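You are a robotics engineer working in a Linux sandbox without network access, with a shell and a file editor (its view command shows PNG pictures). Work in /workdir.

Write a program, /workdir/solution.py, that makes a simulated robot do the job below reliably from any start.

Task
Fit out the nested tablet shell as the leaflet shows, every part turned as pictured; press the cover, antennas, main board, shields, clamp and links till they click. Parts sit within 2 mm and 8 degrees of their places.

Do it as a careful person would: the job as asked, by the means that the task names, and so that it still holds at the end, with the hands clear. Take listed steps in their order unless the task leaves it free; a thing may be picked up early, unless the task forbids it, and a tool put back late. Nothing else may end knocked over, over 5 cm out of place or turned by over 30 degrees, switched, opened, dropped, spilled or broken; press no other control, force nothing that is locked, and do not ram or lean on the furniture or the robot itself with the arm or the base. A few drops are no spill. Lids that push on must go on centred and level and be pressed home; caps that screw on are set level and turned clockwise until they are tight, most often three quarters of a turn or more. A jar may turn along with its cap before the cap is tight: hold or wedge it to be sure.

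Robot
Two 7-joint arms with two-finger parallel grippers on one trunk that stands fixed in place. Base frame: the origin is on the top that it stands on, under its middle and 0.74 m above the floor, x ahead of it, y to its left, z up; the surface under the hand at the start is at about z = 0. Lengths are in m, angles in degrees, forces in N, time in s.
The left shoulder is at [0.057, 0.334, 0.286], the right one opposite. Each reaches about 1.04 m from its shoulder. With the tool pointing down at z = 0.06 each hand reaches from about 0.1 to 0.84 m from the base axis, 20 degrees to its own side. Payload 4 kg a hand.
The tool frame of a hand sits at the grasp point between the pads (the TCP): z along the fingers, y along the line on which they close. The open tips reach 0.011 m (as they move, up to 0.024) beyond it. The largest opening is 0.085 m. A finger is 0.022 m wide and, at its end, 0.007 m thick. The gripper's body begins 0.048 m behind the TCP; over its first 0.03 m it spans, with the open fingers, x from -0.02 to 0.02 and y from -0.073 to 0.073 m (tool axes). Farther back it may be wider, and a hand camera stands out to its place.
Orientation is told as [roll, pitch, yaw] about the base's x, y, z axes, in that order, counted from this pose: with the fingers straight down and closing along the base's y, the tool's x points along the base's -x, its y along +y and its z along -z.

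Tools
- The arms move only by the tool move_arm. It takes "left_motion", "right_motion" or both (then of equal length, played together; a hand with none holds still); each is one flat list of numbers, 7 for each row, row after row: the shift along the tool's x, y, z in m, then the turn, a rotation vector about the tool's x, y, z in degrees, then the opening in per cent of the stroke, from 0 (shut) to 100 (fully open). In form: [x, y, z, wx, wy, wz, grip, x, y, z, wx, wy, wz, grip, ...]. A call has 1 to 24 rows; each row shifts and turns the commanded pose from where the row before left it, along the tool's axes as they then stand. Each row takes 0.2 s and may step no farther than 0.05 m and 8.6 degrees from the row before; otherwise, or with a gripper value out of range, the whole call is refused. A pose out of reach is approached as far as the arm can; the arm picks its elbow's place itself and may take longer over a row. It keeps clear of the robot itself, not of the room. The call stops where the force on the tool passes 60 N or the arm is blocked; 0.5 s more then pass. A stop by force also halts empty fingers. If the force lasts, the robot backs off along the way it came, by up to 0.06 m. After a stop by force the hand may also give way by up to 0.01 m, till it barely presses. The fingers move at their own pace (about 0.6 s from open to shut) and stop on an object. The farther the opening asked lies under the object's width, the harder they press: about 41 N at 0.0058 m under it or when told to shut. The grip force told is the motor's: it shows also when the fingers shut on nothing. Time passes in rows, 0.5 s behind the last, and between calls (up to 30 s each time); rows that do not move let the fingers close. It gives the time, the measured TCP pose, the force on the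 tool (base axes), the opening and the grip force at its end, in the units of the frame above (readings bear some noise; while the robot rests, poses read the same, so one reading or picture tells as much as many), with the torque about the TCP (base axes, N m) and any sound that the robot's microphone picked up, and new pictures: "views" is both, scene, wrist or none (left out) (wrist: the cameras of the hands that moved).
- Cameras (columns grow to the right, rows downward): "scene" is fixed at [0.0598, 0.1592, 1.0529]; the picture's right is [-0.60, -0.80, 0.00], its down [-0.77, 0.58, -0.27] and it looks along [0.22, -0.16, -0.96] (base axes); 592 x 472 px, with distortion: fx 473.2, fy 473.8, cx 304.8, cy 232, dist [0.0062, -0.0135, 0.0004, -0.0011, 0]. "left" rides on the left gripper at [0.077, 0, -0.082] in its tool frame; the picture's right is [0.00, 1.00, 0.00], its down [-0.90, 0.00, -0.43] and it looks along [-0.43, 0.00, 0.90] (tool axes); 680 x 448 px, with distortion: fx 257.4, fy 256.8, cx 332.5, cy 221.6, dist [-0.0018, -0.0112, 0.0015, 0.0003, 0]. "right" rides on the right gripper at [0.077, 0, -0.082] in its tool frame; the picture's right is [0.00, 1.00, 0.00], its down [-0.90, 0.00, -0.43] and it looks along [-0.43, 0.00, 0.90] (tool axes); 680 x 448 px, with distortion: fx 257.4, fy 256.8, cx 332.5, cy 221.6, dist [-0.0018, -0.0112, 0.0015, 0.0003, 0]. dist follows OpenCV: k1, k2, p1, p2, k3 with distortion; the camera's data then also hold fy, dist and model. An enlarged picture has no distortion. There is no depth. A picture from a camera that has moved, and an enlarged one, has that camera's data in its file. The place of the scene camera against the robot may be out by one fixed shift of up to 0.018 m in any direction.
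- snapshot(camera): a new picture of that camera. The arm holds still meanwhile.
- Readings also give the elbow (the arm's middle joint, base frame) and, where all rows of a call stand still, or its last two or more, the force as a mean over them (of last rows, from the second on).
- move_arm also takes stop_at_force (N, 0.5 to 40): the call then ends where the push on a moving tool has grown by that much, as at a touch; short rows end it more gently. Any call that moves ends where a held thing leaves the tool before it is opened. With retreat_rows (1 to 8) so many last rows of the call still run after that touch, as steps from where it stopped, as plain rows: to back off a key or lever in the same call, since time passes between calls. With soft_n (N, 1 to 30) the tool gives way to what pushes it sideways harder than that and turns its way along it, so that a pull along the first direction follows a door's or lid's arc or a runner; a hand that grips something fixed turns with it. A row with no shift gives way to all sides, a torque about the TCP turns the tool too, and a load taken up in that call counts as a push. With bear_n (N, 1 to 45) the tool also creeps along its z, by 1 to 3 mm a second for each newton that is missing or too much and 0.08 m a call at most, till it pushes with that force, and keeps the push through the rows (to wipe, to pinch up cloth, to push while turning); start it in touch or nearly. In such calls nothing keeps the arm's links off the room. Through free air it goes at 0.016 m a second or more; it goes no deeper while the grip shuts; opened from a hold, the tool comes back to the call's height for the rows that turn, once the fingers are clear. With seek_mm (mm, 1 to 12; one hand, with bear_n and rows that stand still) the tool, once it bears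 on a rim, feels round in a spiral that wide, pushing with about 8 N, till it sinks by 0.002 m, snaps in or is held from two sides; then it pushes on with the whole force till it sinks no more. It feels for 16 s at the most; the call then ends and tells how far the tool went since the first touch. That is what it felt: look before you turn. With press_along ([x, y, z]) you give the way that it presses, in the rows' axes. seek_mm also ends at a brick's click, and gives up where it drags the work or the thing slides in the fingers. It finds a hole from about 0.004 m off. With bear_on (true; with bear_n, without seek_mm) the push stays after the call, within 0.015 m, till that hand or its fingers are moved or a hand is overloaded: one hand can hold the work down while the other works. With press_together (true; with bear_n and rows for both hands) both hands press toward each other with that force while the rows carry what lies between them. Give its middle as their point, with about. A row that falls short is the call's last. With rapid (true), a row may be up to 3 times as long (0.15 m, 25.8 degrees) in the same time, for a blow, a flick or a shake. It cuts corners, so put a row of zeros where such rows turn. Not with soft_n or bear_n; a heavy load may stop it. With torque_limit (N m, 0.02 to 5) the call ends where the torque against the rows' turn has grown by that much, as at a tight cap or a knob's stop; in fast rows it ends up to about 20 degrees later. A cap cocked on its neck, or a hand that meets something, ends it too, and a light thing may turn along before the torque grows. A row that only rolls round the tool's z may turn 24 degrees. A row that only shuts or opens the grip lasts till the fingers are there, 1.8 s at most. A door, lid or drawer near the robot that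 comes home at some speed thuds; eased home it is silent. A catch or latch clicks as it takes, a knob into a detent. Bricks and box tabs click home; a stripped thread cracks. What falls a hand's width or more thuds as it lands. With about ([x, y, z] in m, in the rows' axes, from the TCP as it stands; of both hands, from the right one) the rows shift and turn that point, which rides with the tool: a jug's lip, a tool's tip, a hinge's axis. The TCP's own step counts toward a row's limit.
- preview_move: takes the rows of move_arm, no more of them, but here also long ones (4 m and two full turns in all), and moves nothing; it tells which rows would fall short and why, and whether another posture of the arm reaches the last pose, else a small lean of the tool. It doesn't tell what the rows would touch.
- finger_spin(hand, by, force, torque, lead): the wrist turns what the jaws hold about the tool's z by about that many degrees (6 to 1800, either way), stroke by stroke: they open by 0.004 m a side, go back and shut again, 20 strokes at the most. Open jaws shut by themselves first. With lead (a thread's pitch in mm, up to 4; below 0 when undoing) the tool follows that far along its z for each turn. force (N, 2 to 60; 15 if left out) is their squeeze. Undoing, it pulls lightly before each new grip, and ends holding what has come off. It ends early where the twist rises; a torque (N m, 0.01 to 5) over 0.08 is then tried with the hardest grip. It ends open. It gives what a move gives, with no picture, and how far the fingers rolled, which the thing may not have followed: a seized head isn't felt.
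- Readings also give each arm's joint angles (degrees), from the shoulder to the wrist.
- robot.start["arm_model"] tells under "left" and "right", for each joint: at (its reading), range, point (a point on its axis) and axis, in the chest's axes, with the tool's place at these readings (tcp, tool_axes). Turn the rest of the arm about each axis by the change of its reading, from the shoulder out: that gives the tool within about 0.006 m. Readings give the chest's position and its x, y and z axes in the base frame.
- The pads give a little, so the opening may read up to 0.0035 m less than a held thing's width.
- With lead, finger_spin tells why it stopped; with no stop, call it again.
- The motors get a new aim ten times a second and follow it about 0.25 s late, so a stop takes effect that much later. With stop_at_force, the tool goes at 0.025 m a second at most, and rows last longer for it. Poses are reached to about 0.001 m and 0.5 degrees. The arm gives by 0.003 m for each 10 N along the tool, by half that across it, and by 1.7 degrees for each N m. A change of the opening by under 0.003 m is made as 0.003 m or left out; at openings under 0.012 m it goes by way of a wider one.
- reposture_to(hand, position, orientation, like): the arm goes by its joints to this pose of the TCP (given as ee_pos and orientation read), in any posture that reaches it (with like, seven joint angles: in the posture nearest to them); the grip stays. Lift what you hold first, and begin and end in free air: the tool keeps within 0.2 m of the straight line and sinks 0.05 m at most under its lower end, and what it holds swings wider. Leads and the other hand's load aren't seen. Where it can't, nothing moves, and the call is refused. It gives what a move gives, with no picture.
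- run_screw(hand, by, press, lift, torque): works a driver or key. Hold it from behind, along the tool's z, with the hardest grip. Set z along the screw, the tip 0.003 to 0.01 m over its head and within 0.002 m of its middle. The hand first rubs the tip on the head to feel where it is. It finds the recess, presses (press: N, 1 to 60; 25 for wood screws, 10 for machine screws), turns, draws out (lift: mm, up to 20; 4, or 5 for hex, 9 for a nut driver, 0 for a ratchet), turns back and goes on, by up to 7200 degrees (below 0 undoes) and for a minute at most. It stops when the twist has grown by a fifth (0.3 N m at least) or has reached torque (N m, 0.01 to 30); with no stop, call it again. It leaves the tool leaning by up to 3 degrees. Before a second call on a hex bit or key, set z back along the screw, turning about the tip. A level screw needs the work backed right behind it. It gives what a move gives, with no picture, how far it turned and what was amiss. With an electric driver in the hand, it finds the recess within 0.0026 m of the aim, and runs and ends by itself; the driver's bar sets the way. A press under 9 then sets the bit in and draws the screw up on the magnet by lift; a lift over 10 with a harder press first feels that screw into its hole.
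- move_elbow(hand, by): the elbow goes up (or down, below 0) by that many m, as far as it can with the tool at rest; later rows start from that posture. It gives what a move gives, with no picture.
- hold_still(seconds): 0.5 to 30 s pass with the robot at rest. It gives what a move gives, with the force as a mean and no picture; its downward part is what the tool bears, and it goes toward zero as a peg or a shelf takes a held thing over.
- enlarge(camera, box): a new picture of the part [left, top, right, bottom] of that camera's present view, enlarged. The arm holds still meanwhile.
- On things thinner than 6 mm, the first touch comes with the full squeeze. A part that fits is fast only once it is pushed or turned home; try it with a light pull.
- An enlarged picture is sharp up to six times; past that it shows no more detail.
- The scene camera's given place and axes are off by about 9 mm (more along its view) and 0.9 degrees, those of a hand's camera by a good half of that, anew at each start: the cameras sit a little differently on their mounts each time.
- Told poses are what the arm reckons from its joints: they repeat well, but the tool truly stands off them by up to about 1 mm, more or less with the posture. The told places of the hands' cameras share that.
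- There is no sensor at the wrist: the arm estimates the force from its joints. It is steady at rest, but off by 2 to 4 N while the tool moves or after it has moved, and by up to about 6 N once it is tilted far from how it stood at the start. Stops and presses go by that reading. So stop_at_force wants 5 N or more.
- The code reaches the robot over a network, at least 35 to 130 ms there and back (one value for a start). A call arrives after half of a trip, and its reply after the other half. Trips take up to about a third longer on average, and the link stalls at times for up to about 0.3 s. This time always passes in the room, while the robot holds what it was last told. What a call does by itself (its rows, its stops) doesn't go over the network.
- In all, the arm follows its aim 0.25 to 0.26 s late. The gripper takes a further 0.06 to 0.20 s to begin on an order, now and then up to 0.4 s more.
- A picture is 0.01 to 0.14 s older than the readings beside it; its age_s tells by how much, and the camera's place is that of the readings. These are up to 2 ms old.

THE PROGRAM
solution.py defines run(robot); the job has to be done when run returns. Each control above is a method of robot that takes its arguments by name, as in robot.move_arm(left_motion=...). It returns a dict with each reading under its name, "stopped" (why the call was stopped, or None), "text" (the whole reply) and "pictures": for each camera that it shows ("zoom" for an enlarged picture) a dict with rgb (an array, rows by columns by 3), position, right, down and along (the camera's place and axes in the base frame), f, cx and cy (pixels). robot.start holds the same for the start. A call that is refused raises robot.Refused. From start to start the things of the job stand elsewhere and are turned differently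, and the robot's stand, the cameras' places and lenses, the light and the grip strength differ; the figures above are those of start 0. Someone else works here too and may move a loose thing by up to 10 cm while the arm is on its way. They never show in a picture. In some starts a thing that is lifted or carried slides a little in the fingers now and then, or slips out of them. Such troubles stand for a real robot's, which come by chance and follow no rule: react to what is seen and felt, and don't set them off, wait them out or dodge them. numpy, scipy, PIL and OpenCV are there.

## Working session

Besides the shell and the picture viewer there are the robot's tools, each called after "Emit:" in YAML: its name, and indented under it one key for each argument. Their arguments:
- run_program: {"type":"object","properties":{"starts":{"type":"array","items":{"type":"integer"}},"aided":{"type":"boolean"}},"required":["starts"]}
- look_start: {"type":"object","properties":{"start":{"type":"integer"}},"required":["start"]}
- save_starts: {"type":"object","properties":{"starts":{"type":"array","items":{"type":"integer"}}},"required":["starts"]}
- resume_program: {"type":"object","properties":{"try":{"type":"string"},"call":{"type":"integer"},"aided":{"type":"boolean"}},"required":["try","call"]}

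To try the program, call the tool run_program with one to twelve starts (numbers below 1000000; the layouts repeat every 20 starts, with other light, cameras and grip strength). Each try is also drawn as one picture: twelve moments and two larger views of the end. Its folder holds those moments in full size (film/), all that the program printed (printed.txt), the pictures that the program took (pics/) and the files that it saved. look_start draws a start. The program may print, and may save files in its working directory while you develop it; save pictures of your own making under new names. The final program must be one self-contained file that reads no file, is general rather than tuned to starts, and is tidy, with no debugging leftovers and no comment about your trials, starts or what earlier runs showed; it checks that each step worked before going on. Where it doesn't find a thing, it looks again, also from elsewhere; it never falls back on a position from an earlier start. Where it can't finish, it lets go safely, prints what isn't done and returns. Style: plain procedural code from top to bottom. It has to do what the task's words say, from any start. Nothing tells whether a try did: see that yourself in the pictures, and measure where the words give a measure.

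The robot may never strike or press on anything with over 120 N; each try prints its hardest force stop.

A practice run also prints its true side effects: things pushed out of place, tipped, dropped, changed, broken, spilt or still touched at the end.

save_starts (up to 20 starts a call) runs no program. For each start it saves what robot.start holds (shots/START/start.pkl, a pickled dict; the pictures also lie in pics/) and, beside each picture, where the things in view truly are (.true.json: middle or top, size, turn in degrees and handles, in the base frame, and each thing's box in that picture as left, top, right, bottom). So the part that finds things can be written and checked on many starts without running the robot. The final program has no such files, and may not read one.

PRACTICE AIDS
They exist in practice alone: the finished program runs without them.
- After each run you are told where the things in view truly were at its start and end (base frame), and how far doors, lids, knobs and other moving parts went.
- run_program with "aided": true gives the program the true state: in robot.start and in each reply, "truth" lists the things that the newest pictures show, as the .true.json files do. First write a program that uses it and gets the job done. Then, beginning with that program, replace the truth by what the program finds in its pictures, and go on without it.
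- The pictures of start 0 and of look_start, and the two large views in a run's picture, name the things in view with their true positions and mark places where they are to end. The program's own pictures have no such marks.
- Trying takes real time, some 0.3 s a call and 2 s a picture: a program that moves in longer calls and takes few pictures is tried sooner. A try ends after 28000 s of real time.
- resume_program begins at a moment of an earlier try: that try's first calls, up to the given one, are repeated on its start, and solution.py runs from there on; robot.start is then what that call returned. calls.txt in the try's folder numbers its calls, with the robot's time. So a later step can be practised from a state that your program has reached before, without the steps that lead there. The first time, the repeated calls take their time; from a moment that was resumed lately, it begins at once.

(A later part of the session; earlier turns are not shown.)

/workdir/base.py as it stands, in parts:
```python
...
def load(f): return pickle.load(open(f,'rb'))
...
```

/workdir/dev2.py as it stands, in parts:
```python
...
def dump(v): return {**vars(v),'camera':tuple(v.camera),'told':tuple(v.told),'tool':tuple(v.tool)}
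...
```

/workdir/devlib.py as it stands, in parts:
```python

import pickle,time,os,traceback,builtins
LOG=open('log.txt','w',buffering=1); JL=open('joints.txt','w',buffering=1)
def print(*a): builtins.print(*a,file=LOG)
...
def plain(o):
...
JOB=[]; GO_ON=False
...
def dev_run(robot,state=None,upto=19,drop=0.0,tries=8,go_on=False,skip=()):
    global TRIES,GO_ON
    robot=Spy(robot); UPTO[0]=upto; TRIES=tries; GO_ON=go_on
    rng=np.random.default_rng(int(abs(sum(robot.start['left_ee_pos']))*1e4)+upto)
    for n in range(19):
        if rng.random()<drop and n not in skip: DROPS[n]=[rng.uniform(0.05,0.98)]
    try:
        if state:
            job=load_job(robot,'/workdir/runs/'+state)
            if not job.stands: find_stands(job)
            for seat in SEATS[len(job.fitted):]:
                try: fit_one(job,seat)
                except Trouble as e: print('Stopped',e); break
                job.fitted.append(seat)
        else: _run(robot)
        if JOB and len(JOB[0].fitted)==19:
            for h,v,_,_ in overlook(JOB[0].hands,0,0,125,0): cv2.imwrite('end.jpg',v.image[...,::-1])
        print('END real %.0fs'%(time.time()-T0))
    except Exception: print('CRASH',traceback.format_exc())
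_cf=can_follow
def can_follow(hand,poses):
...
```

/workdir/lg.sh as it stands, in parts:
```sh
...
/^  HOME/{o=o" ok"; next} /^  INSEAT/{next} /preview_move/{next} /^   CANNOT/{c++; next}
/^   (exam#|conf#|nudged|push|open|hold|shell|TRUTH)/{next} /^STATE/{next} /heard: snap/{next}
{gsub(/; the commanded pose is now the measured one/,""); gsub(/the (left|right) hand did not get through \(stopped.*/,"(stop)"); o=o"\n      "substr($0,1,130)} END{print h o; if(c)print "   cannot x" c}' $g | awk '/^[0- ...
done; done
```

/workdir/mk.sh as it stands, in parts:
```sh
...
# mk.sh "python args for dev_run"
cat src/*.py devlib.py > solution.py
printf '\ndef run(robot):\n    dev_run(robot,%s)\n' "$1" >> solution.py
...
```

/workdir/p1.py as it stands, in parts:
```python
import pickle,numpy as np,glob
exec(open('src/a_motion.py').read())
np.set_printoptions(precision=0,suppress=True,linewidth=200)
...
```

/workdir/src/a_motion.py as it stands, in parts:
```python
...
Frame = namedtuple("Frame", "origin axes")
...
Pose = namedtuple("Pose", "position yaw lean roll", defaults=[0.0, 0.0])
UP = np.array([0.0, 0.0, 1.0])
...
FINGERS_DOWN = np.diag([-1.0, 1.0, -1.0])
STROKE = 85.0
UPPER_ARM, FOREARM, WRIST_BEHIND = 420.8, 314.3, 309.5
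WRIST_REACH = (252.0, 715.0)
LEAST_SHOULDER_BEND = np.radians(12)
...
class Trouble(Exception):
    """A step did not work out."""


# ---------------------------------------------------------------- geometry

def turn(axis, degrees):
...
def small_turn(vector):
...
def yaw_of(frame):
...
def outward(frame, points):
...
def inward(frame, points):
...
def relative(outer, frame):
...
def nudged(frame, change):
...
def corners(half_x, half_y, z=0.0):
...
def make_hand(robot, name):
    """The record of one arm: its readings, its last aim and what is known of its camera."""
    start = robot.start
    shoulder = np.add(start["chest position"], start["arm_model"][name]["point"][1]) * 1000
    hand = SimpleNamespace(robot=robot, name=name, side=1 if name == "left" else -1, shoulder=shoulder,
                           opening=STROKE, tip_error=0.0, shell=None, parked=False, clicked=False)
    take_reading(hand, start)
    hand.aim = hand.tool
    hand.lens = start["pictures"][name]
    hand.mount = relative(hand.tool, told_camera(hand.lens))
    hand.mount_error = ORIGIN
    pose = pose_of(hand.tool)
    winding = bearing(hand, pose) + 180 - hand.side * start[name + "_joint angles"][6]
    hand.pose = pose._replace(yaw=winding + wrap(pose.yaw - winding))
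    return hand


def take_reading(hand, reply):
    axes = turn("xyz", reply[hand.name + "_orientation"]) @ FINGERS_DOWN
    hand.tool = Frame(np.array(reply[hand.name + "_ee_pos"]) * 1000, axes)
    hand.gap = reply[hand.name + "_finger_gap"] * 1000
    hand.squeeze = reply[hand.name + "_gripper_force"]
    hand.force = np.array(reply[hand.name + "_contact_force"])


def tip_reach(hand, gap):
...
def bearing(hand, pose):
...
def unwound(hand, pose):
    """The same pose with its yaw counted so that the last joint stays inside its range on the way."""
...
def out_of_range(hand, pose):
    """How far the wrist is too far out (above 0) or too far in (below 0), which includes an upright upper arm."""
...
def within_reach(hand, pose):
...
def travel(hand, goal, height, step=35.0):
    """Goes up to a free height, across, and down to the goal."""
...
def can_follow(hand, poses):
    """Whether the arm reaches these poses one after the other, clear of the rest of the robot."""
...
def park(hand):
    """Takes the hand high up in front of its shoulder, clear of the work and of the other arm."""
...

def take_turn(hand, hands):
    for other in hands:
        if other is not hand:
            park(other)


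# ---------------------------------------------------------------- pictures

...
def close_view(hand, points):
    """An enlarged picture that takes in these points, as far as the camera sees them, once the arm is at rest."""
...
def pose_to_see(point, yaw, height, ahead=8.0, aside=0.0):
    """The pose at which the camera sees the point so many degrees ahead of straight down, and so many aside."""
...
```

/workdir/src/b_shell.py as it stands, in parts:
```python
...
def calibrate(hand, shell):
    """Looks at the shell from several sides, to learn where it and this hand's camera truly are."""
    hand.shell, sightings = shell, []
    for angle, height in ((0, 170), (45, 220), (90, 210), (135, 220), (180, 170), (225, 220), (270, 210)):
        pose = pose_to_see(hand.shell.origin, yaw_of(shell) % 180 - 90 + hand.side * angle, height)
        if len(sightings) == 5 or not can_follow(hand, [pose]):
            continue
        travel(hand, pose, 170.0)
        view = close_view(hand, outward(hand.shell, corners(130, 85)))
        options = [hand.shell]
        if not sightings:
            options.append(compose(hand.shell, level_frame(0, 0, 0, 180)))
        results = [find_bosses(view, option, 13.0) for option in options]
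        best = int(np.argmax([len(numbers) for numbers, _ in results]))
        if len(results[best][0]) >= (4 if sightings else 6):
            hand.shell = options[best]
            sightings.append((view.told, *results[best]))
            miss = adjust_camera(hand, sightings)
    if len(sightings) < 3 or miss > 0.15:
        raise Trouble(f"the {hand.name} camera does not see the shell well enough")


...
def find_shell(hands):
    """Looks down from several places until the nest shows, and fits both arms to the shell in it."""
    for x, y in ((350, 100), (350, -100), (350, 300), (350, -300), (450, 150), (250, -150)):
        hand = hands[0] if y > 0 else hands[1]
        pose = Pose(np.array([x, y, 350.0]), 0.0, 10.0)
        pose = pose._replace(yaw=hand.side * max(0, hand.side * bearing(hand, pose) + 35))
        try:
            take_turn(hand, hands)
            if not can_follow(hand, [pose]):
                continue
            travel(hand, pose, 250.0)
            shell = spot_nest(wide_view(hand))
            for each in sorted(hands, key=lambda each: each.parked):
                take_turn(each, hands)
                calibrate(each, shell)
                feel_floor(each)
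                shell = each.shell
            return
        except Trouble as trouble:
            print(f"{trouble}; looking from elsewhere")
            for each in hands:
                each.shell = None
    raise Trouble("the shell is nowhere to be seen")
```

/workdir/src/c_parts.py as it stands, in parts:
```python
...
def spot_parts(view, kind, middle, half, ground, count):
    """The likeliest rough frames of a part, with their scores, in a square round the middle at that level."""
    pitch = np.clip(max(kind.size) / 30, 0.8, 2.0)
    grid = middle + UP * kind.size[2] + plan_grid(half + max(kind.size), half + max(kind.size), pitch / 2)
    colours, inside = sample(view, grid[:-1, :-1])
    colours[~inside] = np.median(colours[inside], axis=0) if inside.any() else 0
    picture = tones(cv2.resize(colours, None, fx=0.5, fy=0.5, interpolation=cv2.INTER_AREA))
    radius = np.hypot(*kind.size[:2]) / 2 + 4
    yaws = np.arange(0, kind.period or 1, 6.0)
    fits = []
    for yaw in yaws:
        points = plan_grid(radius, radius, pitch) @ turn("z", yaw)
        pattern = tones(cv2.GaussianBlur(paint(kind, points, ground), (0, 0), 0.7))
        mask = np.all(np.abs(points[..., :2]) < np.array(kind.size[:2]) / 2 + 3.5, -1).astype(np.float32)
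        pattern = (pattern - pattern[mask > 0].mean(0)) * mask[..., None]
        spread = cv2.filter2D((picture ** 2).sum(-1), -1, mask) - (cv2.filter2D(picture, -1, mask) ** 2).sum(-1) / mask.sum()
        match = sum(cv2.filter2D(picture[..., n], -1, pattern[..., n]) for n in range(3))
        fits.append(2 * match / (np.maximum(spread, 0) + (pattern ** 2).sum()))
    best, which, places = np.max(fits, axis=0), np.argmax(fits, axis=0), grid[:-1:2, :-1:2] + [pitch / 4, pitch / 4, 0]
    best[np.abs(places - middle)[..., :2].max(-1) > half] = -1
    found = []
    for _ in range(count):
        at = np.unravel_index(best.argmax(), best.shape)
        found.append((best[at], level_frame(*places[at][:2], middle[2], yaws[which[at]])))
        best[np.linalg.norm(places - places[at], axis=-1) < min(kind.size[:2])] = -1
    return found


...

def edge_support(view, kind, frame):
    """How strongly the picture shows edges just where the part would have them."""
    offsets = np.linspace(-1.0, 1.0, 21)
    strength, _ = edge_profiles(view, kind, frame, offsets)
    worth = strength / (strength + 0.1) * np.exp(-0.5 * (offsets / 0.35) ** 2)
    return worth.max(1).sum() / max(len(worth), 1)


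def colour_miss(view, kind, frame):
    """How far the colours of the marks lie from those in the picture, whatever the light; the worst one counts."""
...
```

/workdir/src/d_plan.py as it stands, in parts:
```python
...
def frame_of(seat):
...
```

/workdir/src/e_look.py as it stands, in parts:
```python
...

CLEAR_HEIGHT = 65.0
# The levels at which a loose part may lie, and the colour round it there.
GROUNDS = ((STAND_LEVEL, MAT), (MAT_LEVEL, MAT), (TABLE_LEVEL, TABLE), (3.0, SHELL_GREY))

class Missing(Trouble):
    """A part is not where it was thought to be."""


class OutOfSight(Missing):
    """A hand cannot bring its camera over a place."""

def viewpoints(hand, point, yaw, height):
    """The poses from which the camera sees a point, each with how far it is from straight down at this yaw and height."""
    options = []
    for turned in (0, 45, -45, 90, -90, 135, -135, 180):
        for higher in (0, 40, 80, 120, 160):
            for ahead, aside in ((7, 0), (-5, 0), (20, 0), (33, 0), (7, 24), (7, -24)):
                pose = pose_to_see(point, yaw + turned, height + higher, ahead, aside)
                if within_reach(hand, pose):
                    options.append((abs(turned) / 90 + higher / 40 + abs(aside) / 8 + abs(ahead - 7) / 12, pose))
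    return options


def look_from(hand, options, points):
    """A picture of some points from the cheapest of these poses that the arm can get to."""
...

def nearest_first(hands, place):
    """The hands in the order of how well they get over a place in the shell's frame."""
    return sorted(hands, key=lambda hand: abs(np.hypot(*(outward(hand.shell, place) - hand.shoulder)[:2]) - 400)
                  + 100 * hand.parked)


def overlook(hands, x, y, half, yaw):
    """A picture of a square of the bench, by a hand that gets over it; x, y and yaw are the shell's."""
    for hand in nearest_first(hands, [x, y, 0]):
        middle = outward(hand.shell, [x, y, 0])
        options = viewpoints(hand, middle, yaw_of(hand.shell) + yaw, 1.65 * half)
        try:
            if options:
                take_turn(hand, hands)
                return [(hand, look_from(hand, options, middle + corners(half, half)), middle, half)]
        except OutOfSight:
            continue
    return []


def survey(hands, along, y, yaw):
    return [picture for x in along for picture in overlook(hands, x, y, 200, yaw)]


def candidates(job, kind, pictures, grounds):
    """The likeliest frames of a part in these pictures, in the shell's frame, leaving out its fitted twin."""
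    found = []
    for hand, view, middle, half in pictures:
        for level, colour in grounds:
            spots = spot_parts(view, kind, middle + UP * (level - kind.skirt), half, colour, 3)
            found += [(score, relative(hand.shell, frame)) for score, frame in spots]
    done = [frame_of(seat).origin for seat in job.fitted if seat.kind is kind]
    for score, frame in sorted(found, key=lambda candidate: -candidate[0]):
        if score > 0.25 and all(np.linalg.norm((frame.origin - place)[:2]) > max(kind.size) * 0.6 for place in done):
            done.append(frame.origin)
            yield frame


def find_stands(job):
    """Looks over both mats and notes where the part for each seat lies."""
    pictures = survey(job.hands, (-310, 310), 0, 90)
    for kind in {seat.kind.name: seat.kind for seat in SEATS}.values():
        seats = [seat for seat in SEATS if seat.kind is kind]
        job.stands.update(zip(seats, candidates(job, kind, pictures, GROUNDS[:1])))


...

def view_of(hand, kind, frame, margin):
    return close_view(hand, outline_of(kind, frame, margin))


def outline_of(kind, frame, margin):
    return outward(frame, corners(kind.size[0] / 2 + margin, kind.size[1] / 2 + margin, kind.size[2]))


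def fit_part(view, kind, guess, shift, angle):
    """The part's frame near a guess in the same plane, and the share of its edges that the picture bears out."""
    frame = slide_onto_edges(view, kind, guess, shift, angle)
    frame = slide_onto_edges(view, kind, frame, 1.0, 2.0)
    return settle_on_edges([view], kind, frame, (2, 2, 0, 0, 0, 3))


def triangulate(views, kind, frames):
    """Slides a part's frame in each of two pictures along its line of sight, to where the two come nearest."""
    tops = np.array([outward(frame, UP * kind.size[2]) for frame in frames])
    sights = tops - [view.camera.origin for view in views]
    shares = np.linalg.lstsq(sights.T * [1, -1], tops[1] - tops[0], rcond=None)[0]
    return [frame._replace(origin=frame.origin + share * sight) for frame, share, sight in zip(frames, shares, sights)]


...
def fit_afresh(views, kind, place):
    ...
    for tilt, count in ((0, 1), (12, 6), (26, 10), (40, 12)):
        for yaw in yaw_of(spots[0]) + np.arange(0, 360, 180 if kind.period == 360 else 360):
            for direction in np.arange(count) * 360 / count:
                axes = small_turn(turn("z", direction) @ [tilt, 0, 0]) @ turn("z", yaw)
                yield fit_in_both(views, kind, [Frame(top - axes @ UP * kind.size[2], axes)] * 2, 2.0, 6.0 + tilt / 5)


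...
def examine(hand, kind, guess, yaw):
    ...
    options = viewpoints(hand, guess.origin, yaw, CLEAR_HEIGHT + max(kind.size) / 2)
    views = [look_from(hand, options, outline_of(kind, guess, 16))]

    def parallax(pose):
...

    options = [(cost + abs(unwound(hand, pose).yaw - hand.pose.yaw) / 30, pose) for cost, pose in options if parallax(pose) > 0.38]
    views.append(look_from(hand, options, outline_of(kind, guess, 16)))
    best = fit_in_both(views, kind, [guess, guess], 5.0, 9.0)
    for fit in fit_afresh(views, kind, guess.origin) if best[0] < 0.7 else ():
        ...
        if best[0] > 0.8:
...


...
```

View /workdir/v/t.png

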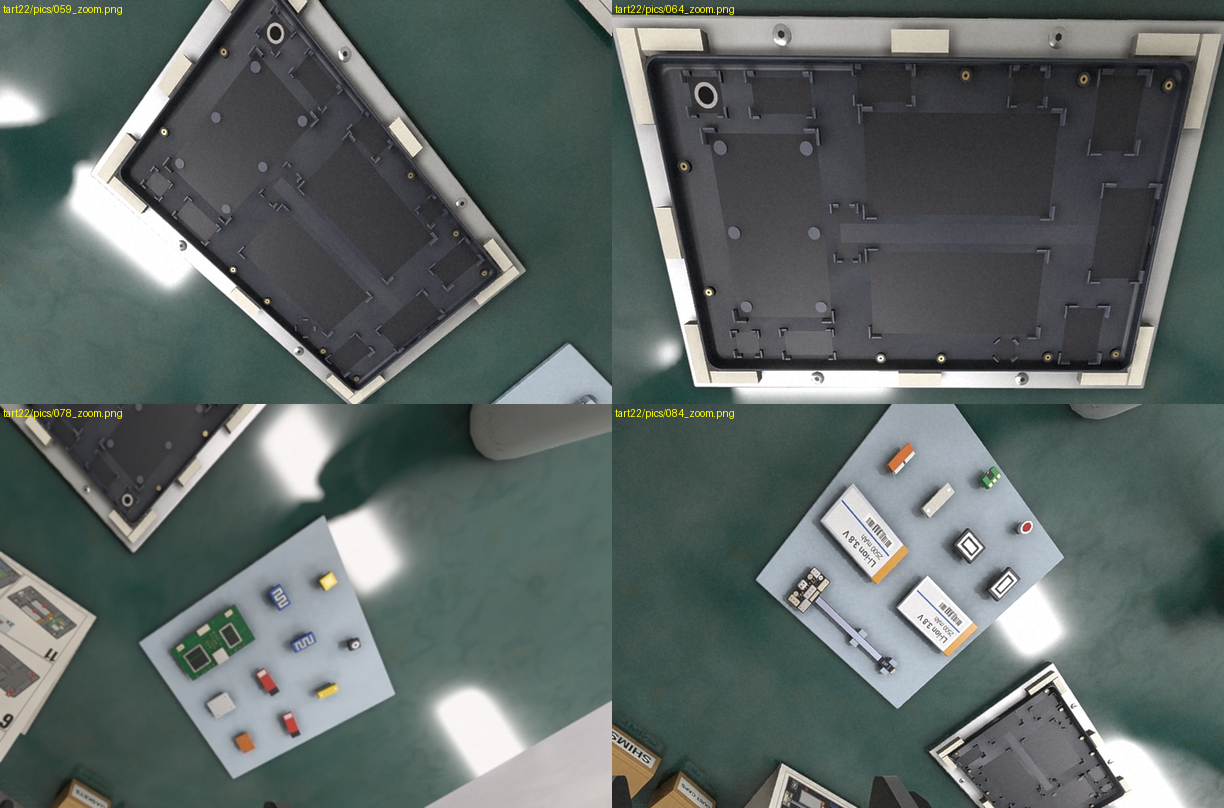

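```bash
cd /workdir && python3 - <<'E'
p='src/e_look.py'; e=open(p).read()
a=e.index('def viewpoints'); b=e.index('def nearest_first')
e=e[:a]+e[b:]
a=e.index('class Missing'); b=e.index('def nearest_first')
classes=e[a:b]; e=e[:a]+e[b:]
e=e.replace("CLEAR_HEIGHT = 65.0\n","")
a=e.index('def overlook'); b=e.index('def find_stands')
e=e[:a]+'''def overlook(hands, x, y, half, yaw):
    """Sharp pictures of the quarters of a square of the bench; x, y and yaw are the shell's."""
    for hand in nearest_first(hands, [x, y, 0]):
        middle = outward(hand.shell, [x, y, 0])
        options = viewpoints(hand, middle, yaw_of(hand.shell) + yaw, 1.5 * half)
        try:
            if options:
                take_turn(hand, hands)
                go_to_look(hand, options)
                return [(hand, close_view(hand, quarter + corners(half / 2 + 35, half / 2 + 35)), quarter, half / 2)
                        for quarter in middle + corners(half / 2, half / 2)]
        except OutOfSight:
            continue
    return []


def survey(hands, along, y, yaw):
    return [picture for x in along for picture in overlook(hands, x, y, 200, yaw)]


def candidates(job, kind, pictures, grounds):
    """The likeliest frames of a part in these pictures, in the shell's frame, leaving out its fitted twin."""
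    spots = [(score, frame, hand, view) for hand, view, middle, half in pictures for level, colour in grounds
             for score, frame in spot_parts(view, kind, middle + UP * (level - kind.skirt), half, colour, 2)
             if score > 0.2 and inward(hand.shell, frame.origin)[1] < LEAFLET_FOOT]
    found = []
    for score, frame, hand, view in sorted(spots, key=lambda spot: -spot[0])[:8 * len(grounds)]:
        for guess in either_way(kind, frame):
            frame, support = fit_part(view, kind, guess, 2.0, 7.0)
            found.append((score + support - 2 * colour_miss(view, kind, frame), relative(hand.shell, frame)))
    done = [frame_of(seat).origin for seat in job.fitted if seat.kind is kind]
    for score, frame in sorted(found, key=lambda candidate: -candidate[0]):
        if score > 0 and all(np.linalg.norm((frame.origin - place)[:2]) > max(kind.size) * 0.6 for place in done):
            done.append(frame.origin)
            yield frame


'''+e[b:]
a=e.index('def fit_part'); b=e.index('def triangulate')
fit=e[a:b]; e=e[:a]+e[b:]
e=e.replace('''    views = [look_from(hand, options, outline_of(kind, guess, 16))]
''','''    go_to_look(hand, options)
    views = [view_of(hand, kind, guess, 16)]
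''')
e=e.replace('''    options = [(cost + abs(unwound(hand, pose).yaw - hand.pose.yaw) / 30, pose) for cost, pose in options if parallax(pose) > 0.38]
    views.append(look_from(hand, options, outline_of(kind, guess, 16)))
''','''    go_to_look(hand, [(cost + abs(unwound(hand, pose).yaw - hand.pose.yaw) / 30, pose)
                      for cost, pose in options if parallax(pose) > 0.38])
    views.append(view_of(hand, kind, guess, 16))
''')
e=e.replace('''def view_of(hand, kind, frame, margin):
    return close_view(hand, outline_of(kind, frame, margin))


def outline_of(kind, frame, margin):
    return outward(frame, corners(kind.size[0] / 2 + margin, kind.size[1] / 2 + margin, kind.size[2]))
''','''def view_of(hand, kind, frame, margin):
    outline = corners(kind.size[0] / 2 + margin, kind.size[1] / 2 + margin, kind.size[2])
    return close_view(hand, outward(frame, outline))
''')
e=e.replace('''        for yaw in yaw_of(spots[0]) + np.arange(0, 360, 180 if kind.period == 360 else 360):
            for direction in np.arange(count) * 360 / count:
                axes = small_turn(turn("z", direction) @ [tilt, 0, 0]) @ turn("z", yaw)
''','''        for flat in either_way(kind, spots[0]):
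            for direction in np.arange(count) * 360 / count:
                axes = small_turn(turn("z", direction) @ [tilt, 0, 0]) @ flat.axes
''')
e=e.replace("# The levels at which","LEAFLET_FOOT = 190.0\n# The levels at which")
open(p,'w').write(e)

p='src/c_parts.py'; s=open(p).read()
s=s.replace("def edge_support(",fit+'''def either_way(kind, frame):
    """The frame and, if the part looks different that way round, the same frame half a turn on."""
    return [frame, nudged(frame, [0, 0, 0, 0, 0, 180])][:2 if kind.period == 360 else 1]


def edge_support(''')
s=s.replace("yaws = np.arange(0, kind.period or 1, 6.0)","yaws = np.arange(0, kind.period or 1, 6.0 if max(kind.size) > 35 else 10.0)")
open(p,'w').write(s)

p='src/a_motion.py'; s=open(p).read()
s=s.replace('''    """A step did not work out."""

''','''    """A step did not work out."""


'''+classes.rstrip()+'\n\n')
s=s.replace("STROKE = 85.0\n","STROKE = 85.0\nCLEAR_HEIGHT = 65.0\n")
s=s.replace('''    hand.force = np.array(reply[hand.name + "_contact_force"])
''','''    hand.force = np.array(reply[hand.name + "_contact_force"])
    hand.joints = reply[hand.name + "_joint angles"]
''')
s=s.replace('hand.side * start[name + "_joint angles"][6]','hand.side * hand.joints[6]')
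s=s.replace('''def take_turn(hand, hands):
    for other in hands:
        if other is not hand:
            park(other)
''','''def raise_elbow(hand):
    """Brings the elbow back up where it has wandered to one side."""
    if abs(hand.joints[2]) > 40:
        take_reading(hand, hand.robot.move_elbow(hand=hand.name, by=0.2))
        hand.aim = hand.tool


def take_turn(hand, hands):
    for other in hands:
        if other is not hand:
            park(other)
            raise_elbow(other)
    raise_elbow(hand)
''')
s+='''

def viewpoints(hand, point, yaw, height, turns=(0, 45, -45, 90, -90, 135, -135, 180)):
    """The poses from which the camera sees a point, each with how far it is from straight down at this yaw and height."""
    options = []
    for turned in turns:
        for higher in (0, 40, 80, 120, 160):
            for ahead, aside in ((7, 0), (-5, 0), (20, 0), (33, 0), (7, 12), (7, -12), (7, 24), (7, -24)):
                pose = pose_to_see(point, yaw + turned, height + higher, ahead, aside)
                if within_reach(hand, pose):
                    options.append((abs(turned) / 90 + higher / 40 + abs(aside) / 10 + abs(ahead - 7) / 12, pose))
    return options


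def go_to_look(hand, options):
    """Goes with open fingers to the cheapest of these poses that the arm can get to."""
    for _, pose in sorted(options, key=lambda option: option[0])[:12]:
        if can_follow(hand, [pose]):
            hand.opening = STROKE
            return travel(hand, pose, CLEAR_HEIGHT)
    raise OutOfSight(f"the {hand.name} camera cannot get there")
'''
s=s.replace('''    for other in hands:
        if other is not hand:
            park(other)
            raise_elbow(other)
    raise_elbow(hand)
''','''    for other in hands:
        if other is not hand:
            park(other)
    raise_elbow(hand)
''')
open(p,'w').write(s)

p='src/b_shell.py'; s=open(p).read()
s=s.replace('''    for angle, height in ((0, 170), (45, 220), (90, 210), (135, 220), (180, 170), (225, 220), (270, 210)):
        pose = pose_to_see(hand.shell.origin, yaw_of(shell) % 180 - 90 + hand.side * angle, height)
        if len(sightings) == 5 or not can_follow(hand, [pose]):
            continue
        travel(hand, pose, 170.0)
''','''    for angle, height in ((0, 170), (45, 220), (90, 210), (135, 220), (180, 170), (225, 220), (270, 210), (315, 220)):
        if len(sightings) == 5:
            break
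        try:
            yaw = yaw_of(shell) % 180 - 90 + hand.side * angle
            go_to_look(hand, viewpoints(hand, hand.shell.origin, yaw, height, turns=[0]))
        except OutOfSight:
            continue
''')
s=s.replace("for x, y in ((350, 100), (350, -100), (350, 300), (350, -300), (450, 150), (250, -150)):","for x, y in ((400, 100), (400, -100), (400, 300), (400, -300), (460, 150), (360, -100)):")
s=s.replace("pose = Pose(np.array([x, y, 350.0]), 0.0, 10.0)","pose = Pose(np.array([x, y, 340.0]), 0.0, 15.0)")
open(p,'w').write(s)

s=open('devlib.py').read()
s=s.replace("_cf=can_follow",'''_ov=overlook; NO=[0]
def overlook(hands,x,y,half,yaw):
    r=_ov(hands,x,y,half,yaw)
    if r:
        pickle.dump(dict(pics=[(plain(h),plain(v),m,hf) for h,v,m,hf in r],truth=ROBOT[0].truth,step=STEP[0]),open('over%02d.pkl'%NO[0],'wb'))
        print('   over#%d'%NO[0],r[0][0].name,'at %.0f %.0f'%(x,y),'z %.0f'%r[0][0].pose.position[2]); NO[0]+=1
    return r
_ac=adjust_camera
def adjust_camera(hand,sightings):
    m=_ac(hand,sightings); print('   calib',hand.name,len(sightings),len(sightings[-1][1]),'yaw %.0f z %.0f miss %.3f'%(hand.pose.yaw,hand.pose.position[2],m),hand.shell.origin[:2],'%.2f'%yaw_of(hand.shell)); return m
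_re=raise_elbow
def raise_elbow(hand):
    j=list(hand.joints); t=hand.tool.origin; _re(hand)
    if abs(j[2])>40: print('   elbow',hand.name,j[:3],'->',hand.joints[:3],hand.tool.origin-t)
_cf=can_follow''')
s=s.replace("for h,v,_,_ in overlook(JOB[0].hands,0,0,125,0): cv2.imwrite('end.jpg',v.image[...,::-1])","for h,v,_,_ in overlook(JOB[0].hands,0,0,125,0)[:1]: cv2.imwrite('end.jpg',close_view(h,outward(h.shell,corners(125,80))).image[...,::-1])")
s=s.replace("import pickle,time,os,traceback,builtins","import pickle,time,os,traceback,builtins\ncv2.setNumThreads(1)")
open('devlib.py','w').write(s)
s=open('lg.sh').read().replace("(exam#|conf#|","(exam#|over#|calib|elbow|conf#|"); open('lg.sh','w').write(s)
E
./mk.sh "None,0" && python3 - <<'E'
import pickle,numpy as np,glob
for f in sorted(glob.glob('/workdir/src/*.py')): exec(open(f).read())
L=pickle.load(open('/workdir/v/layouts.pkl','rb'))
for i in range(20):
    o,A=L[i]['shell']
    if i in (0,11,14,19): o=np.array([320,30,13.5])
    S=Frame(o,A); out=[]
    for n,s in (('L',1),('R',-1)):
        h=SimpleNamespace(name=n,side=s,shoulder=np.array([59,s*334.5,286]),shell=S)
        out.append([ '%.1f'%min([c for c,_ in viewpoints(h,S.origin,yaw_of(S)%180-90+s*a,z,[0])],default=9) for a,z in ((0, 170), (45, 220), (90, 210), (135, 220), (180, 170), (225, 220), (270, 210), (315, 220))])
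    print(i,o[:2].round(),round(yaw_of(S)),*[' '.join(x)+' |' for x in out])
h.shell=None
for x,y in ((400, 100), (400, -100), (400, 300), (400, -300), (460, 150), (360, -100)):
    s=1 if y>0 else -1; h=SimpleNamespace(side=s,shoulder=np.array([59,s*334.5,286]),shell=None)
    p=Pose(np.array([x,y,340.]),0.,15.); p=p._replace(yaw=s*max(0,s*bearing(h,p)+35)); print(x,y,p.yaw,within_reach(h,p),out_of_range(h,p))
E
```

```text
0 [320.  30.] -90 0.0 0.0 0.0 0.0 0.0 0.0 0.0 5.4 | 0.0 0.0 0.0 0.0 0.0 0.0 0.0 4.4 |
1 [320.  30.] -90 0.0 0.0 0.0 0.0 0.0 0.0 0.0 5.4 | 0.0 0.0 0.0 0.0 0.0 0.0 0.0 4.4 |
2 [319.  37.] -90 0.0 0.0 0.0 0.0 0.0 0.0 0.0 5.4 | 0.0 0.0 0.0 0.0 0.0 0.0 0.0 3.4 |
3 [ 276. -222.] -90 0.0 0.0 0.0 0.0 0.0 0.0 2.2 1.2 | 2.4 2.4 2.4 3.2 2.2 2.4 2.4 9.0 |
4 [265. 137.] -90 0.0 2.4 2.2 2.2 2.2 2.4 1.0 9.0 | 0.0 0.0 0.0 0.0 0.0 0.0 1.2 1.2 |
5 [327.  31.] -90 0.0 0.0 0.0 0.0 0.0 0.0 0.0 5.4 | 0.0 0.0 0.0 0.0 0.0 0.0 0.0 4.4 |
6 [314.  26.] -90 0.0 0.0 0.0 0.0 0.0 0.0 0.0 4.4 | 0.0 0.0 0.0 0.0 0.0 0.0 0.0 3.4 |
7 [315.  27.] -90 0.0 0.0 0.0 0.0 0.0 0.0 0.0 5.4 | 0.0 0.0 0.0 0.0 0.0 0.0 0.0 4.4 |
8 [ 273. -222.] -90 0.0 0.0 0.0 0.0 0.0 0.0 2.2 1.1 | 2.4 2.4 5.4 4.2 5.2 2.4 2.4 9.0 |
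9 [319.  30.] -90 0.0 0.0 0.0 0.0 0.0 0.0 0.0 5.4 | 0.0 0.0 0.0 0.0 0.0 0.0 0.0 4.4 |
10 [318. 235.] -90 1.2 2.4 2.4 2.2 2.2 2.4 1.2 2.4 | 0.0 0.0 0.0 0.0 0.0 0.0 1.1 3.2 |
11 [320.  30.] -90 0.0 0.0 0.0 0.0 0.0 0.0 0.0 5.4 | 0.0 0.0 0.0 0.0 0.0 0.0 0.0 4.4 |
12 [330. -27.] -90 0.0 0.0 0.0 0.0 0.0 0.0 0.0 4.4 | 0.0 0.0 0.0 0.0 0.0 0.0 0.0 5.4 |
13 [322.  38.] -90 0.0 0.0 0.0 0.0 0.0 0.0 0.0 5.4 | 0.0 0.0 0.0 0.0 0.0 0.0 0.0 4.4 |
14 [320.  30.] -90 0.0 0.0 0.0 0.0 0.0 0.0 0.0 5.4 | 0.0 0.0 0.0 0.0 0.0 0.0 0.0 4.4 |
15 [313.  24.] -90 0.0 0.0 0.0 0.0 0.0 0.0 0.0 4.4 | 0.0 0.0 0.0 0.0 0.0 0.0 0.0 3.4 |
16 [318.  30.] -90 0.0 0.0 0.0 0.0 0.0 0.0 0.0 5.4 | 0.0 0.0 0.0 0.0 0.0 0.0 0.0 4.4 |
17 [325. 123.] -90 0.0 1.0 1.1 1.1 1.1 1.2 0.0 3.4 | 0.0 0.0 0.0 0.0 0.0 0.0 0.0 2.4 |
18 [321.  36.] -90 0.0 0.0 0.0 0.0 0.0 0.0 0.0 5.4 | 0.0 0.0 0.0 0.0 0.0 0.0 0.0 4.4 |
19 [320.  30.] -90 0.0 0.0 0.0 0.0 0.0 0.0 0.0 5.4 | 0.0 0.0 0.0 0.0 0.0 0.0 0.0 4.4 |
400 100 5.8879259449479235 True 0.0
400 -100 -5.8879259449479235 True 0.0
400 300 30.316365575512116 True 0.0
400 -300 -30.316365575512116 True 0.0
460 150 14.018552208922866 True 0.0
360 -100 -3.395315884366358 True 0.0
```

```bash
cd /workdir && ls && wc -l src/*.py devlib.py && cat mk.sh lg.sh
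```

```text
ba1.py
ba2.py
bak_src_020
bak_src_023
bak_src_024
base.py
dev1.py
dev2.py
dev3.py
dev4.py
dev5.py
devlib.py
dv.py
exp
geo.py
h1.py
h2.py
ld.py
lg.sh
m1.py
m2.py
mk.sh
mont.py
old_handling.txt
p1.py
p2.py
pics
runs
shellpnp.py
shots
solution.py
src
start0
t1.py
t2.py
t3.py
t4.py
t5.py
v
  396 src/a_motion.py
  150 src/b_shell.py
  237 src/c_parts.py
  192 src/d_plan.py
  158 src/e_look.py
  109 src/f_handle.py
  120 src/g_run.py
  188 devlib.py
 1550 total
#!/bin/bash
# mk.sh "python args for dev_run"
cat src/*.py devlib.py > solution.py
printf '\ndef run(robot):\n    dev_run(robot,%s)\n' "$1" >> solution.py
python3 -c "import ast;ast.parse(open('solution.py').read())"
#!/bin/bash
# lg.sh RUNPREFIX : short digest of a log
for d in "$@"; do f=$(ls -d runs/$d*/log.txt); for g in $f; do echo "## $g"
awk '/^=====/{if(h!="")print h o; h=$2" "substr($3$4,1,7)":"; o=""; next}
/^  carry/{o=o" "substr($2,1,1) ($5!=0?$5:""); next}
/^  HOME/{o=o" ok"; next} /^  INSEAT/{next} /preview_move/{next} /^   CANNOT/{c++; next}
/^   (exam#|over#|calib|elbow|conf#|nudged|push|open|hold|shell|TRUTH)/{next} /^STATE/{next} /heard: snap/{next}
{gsub(/; the commanded pose is now the measured one/,""); gsub(/the (left|right) hand did not get through \(stopped.*/,"(stop)"); o=o"\n      "substr($0,1,130)} END{print h o; if(c)print "   cannot x" c}' $g | awk '/^[0-9]+ [a-z]+:( [lr][-0-9]*)+ ok$/{sub(/ ok$/,""); sub(/ [a-z]+:/,":"); gsub(/: /,":"); printf "%s; ",$0; nl=1; next} {if(nl)print ""; nl=0; print} END{if(nl)print ""}'
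done; done
```

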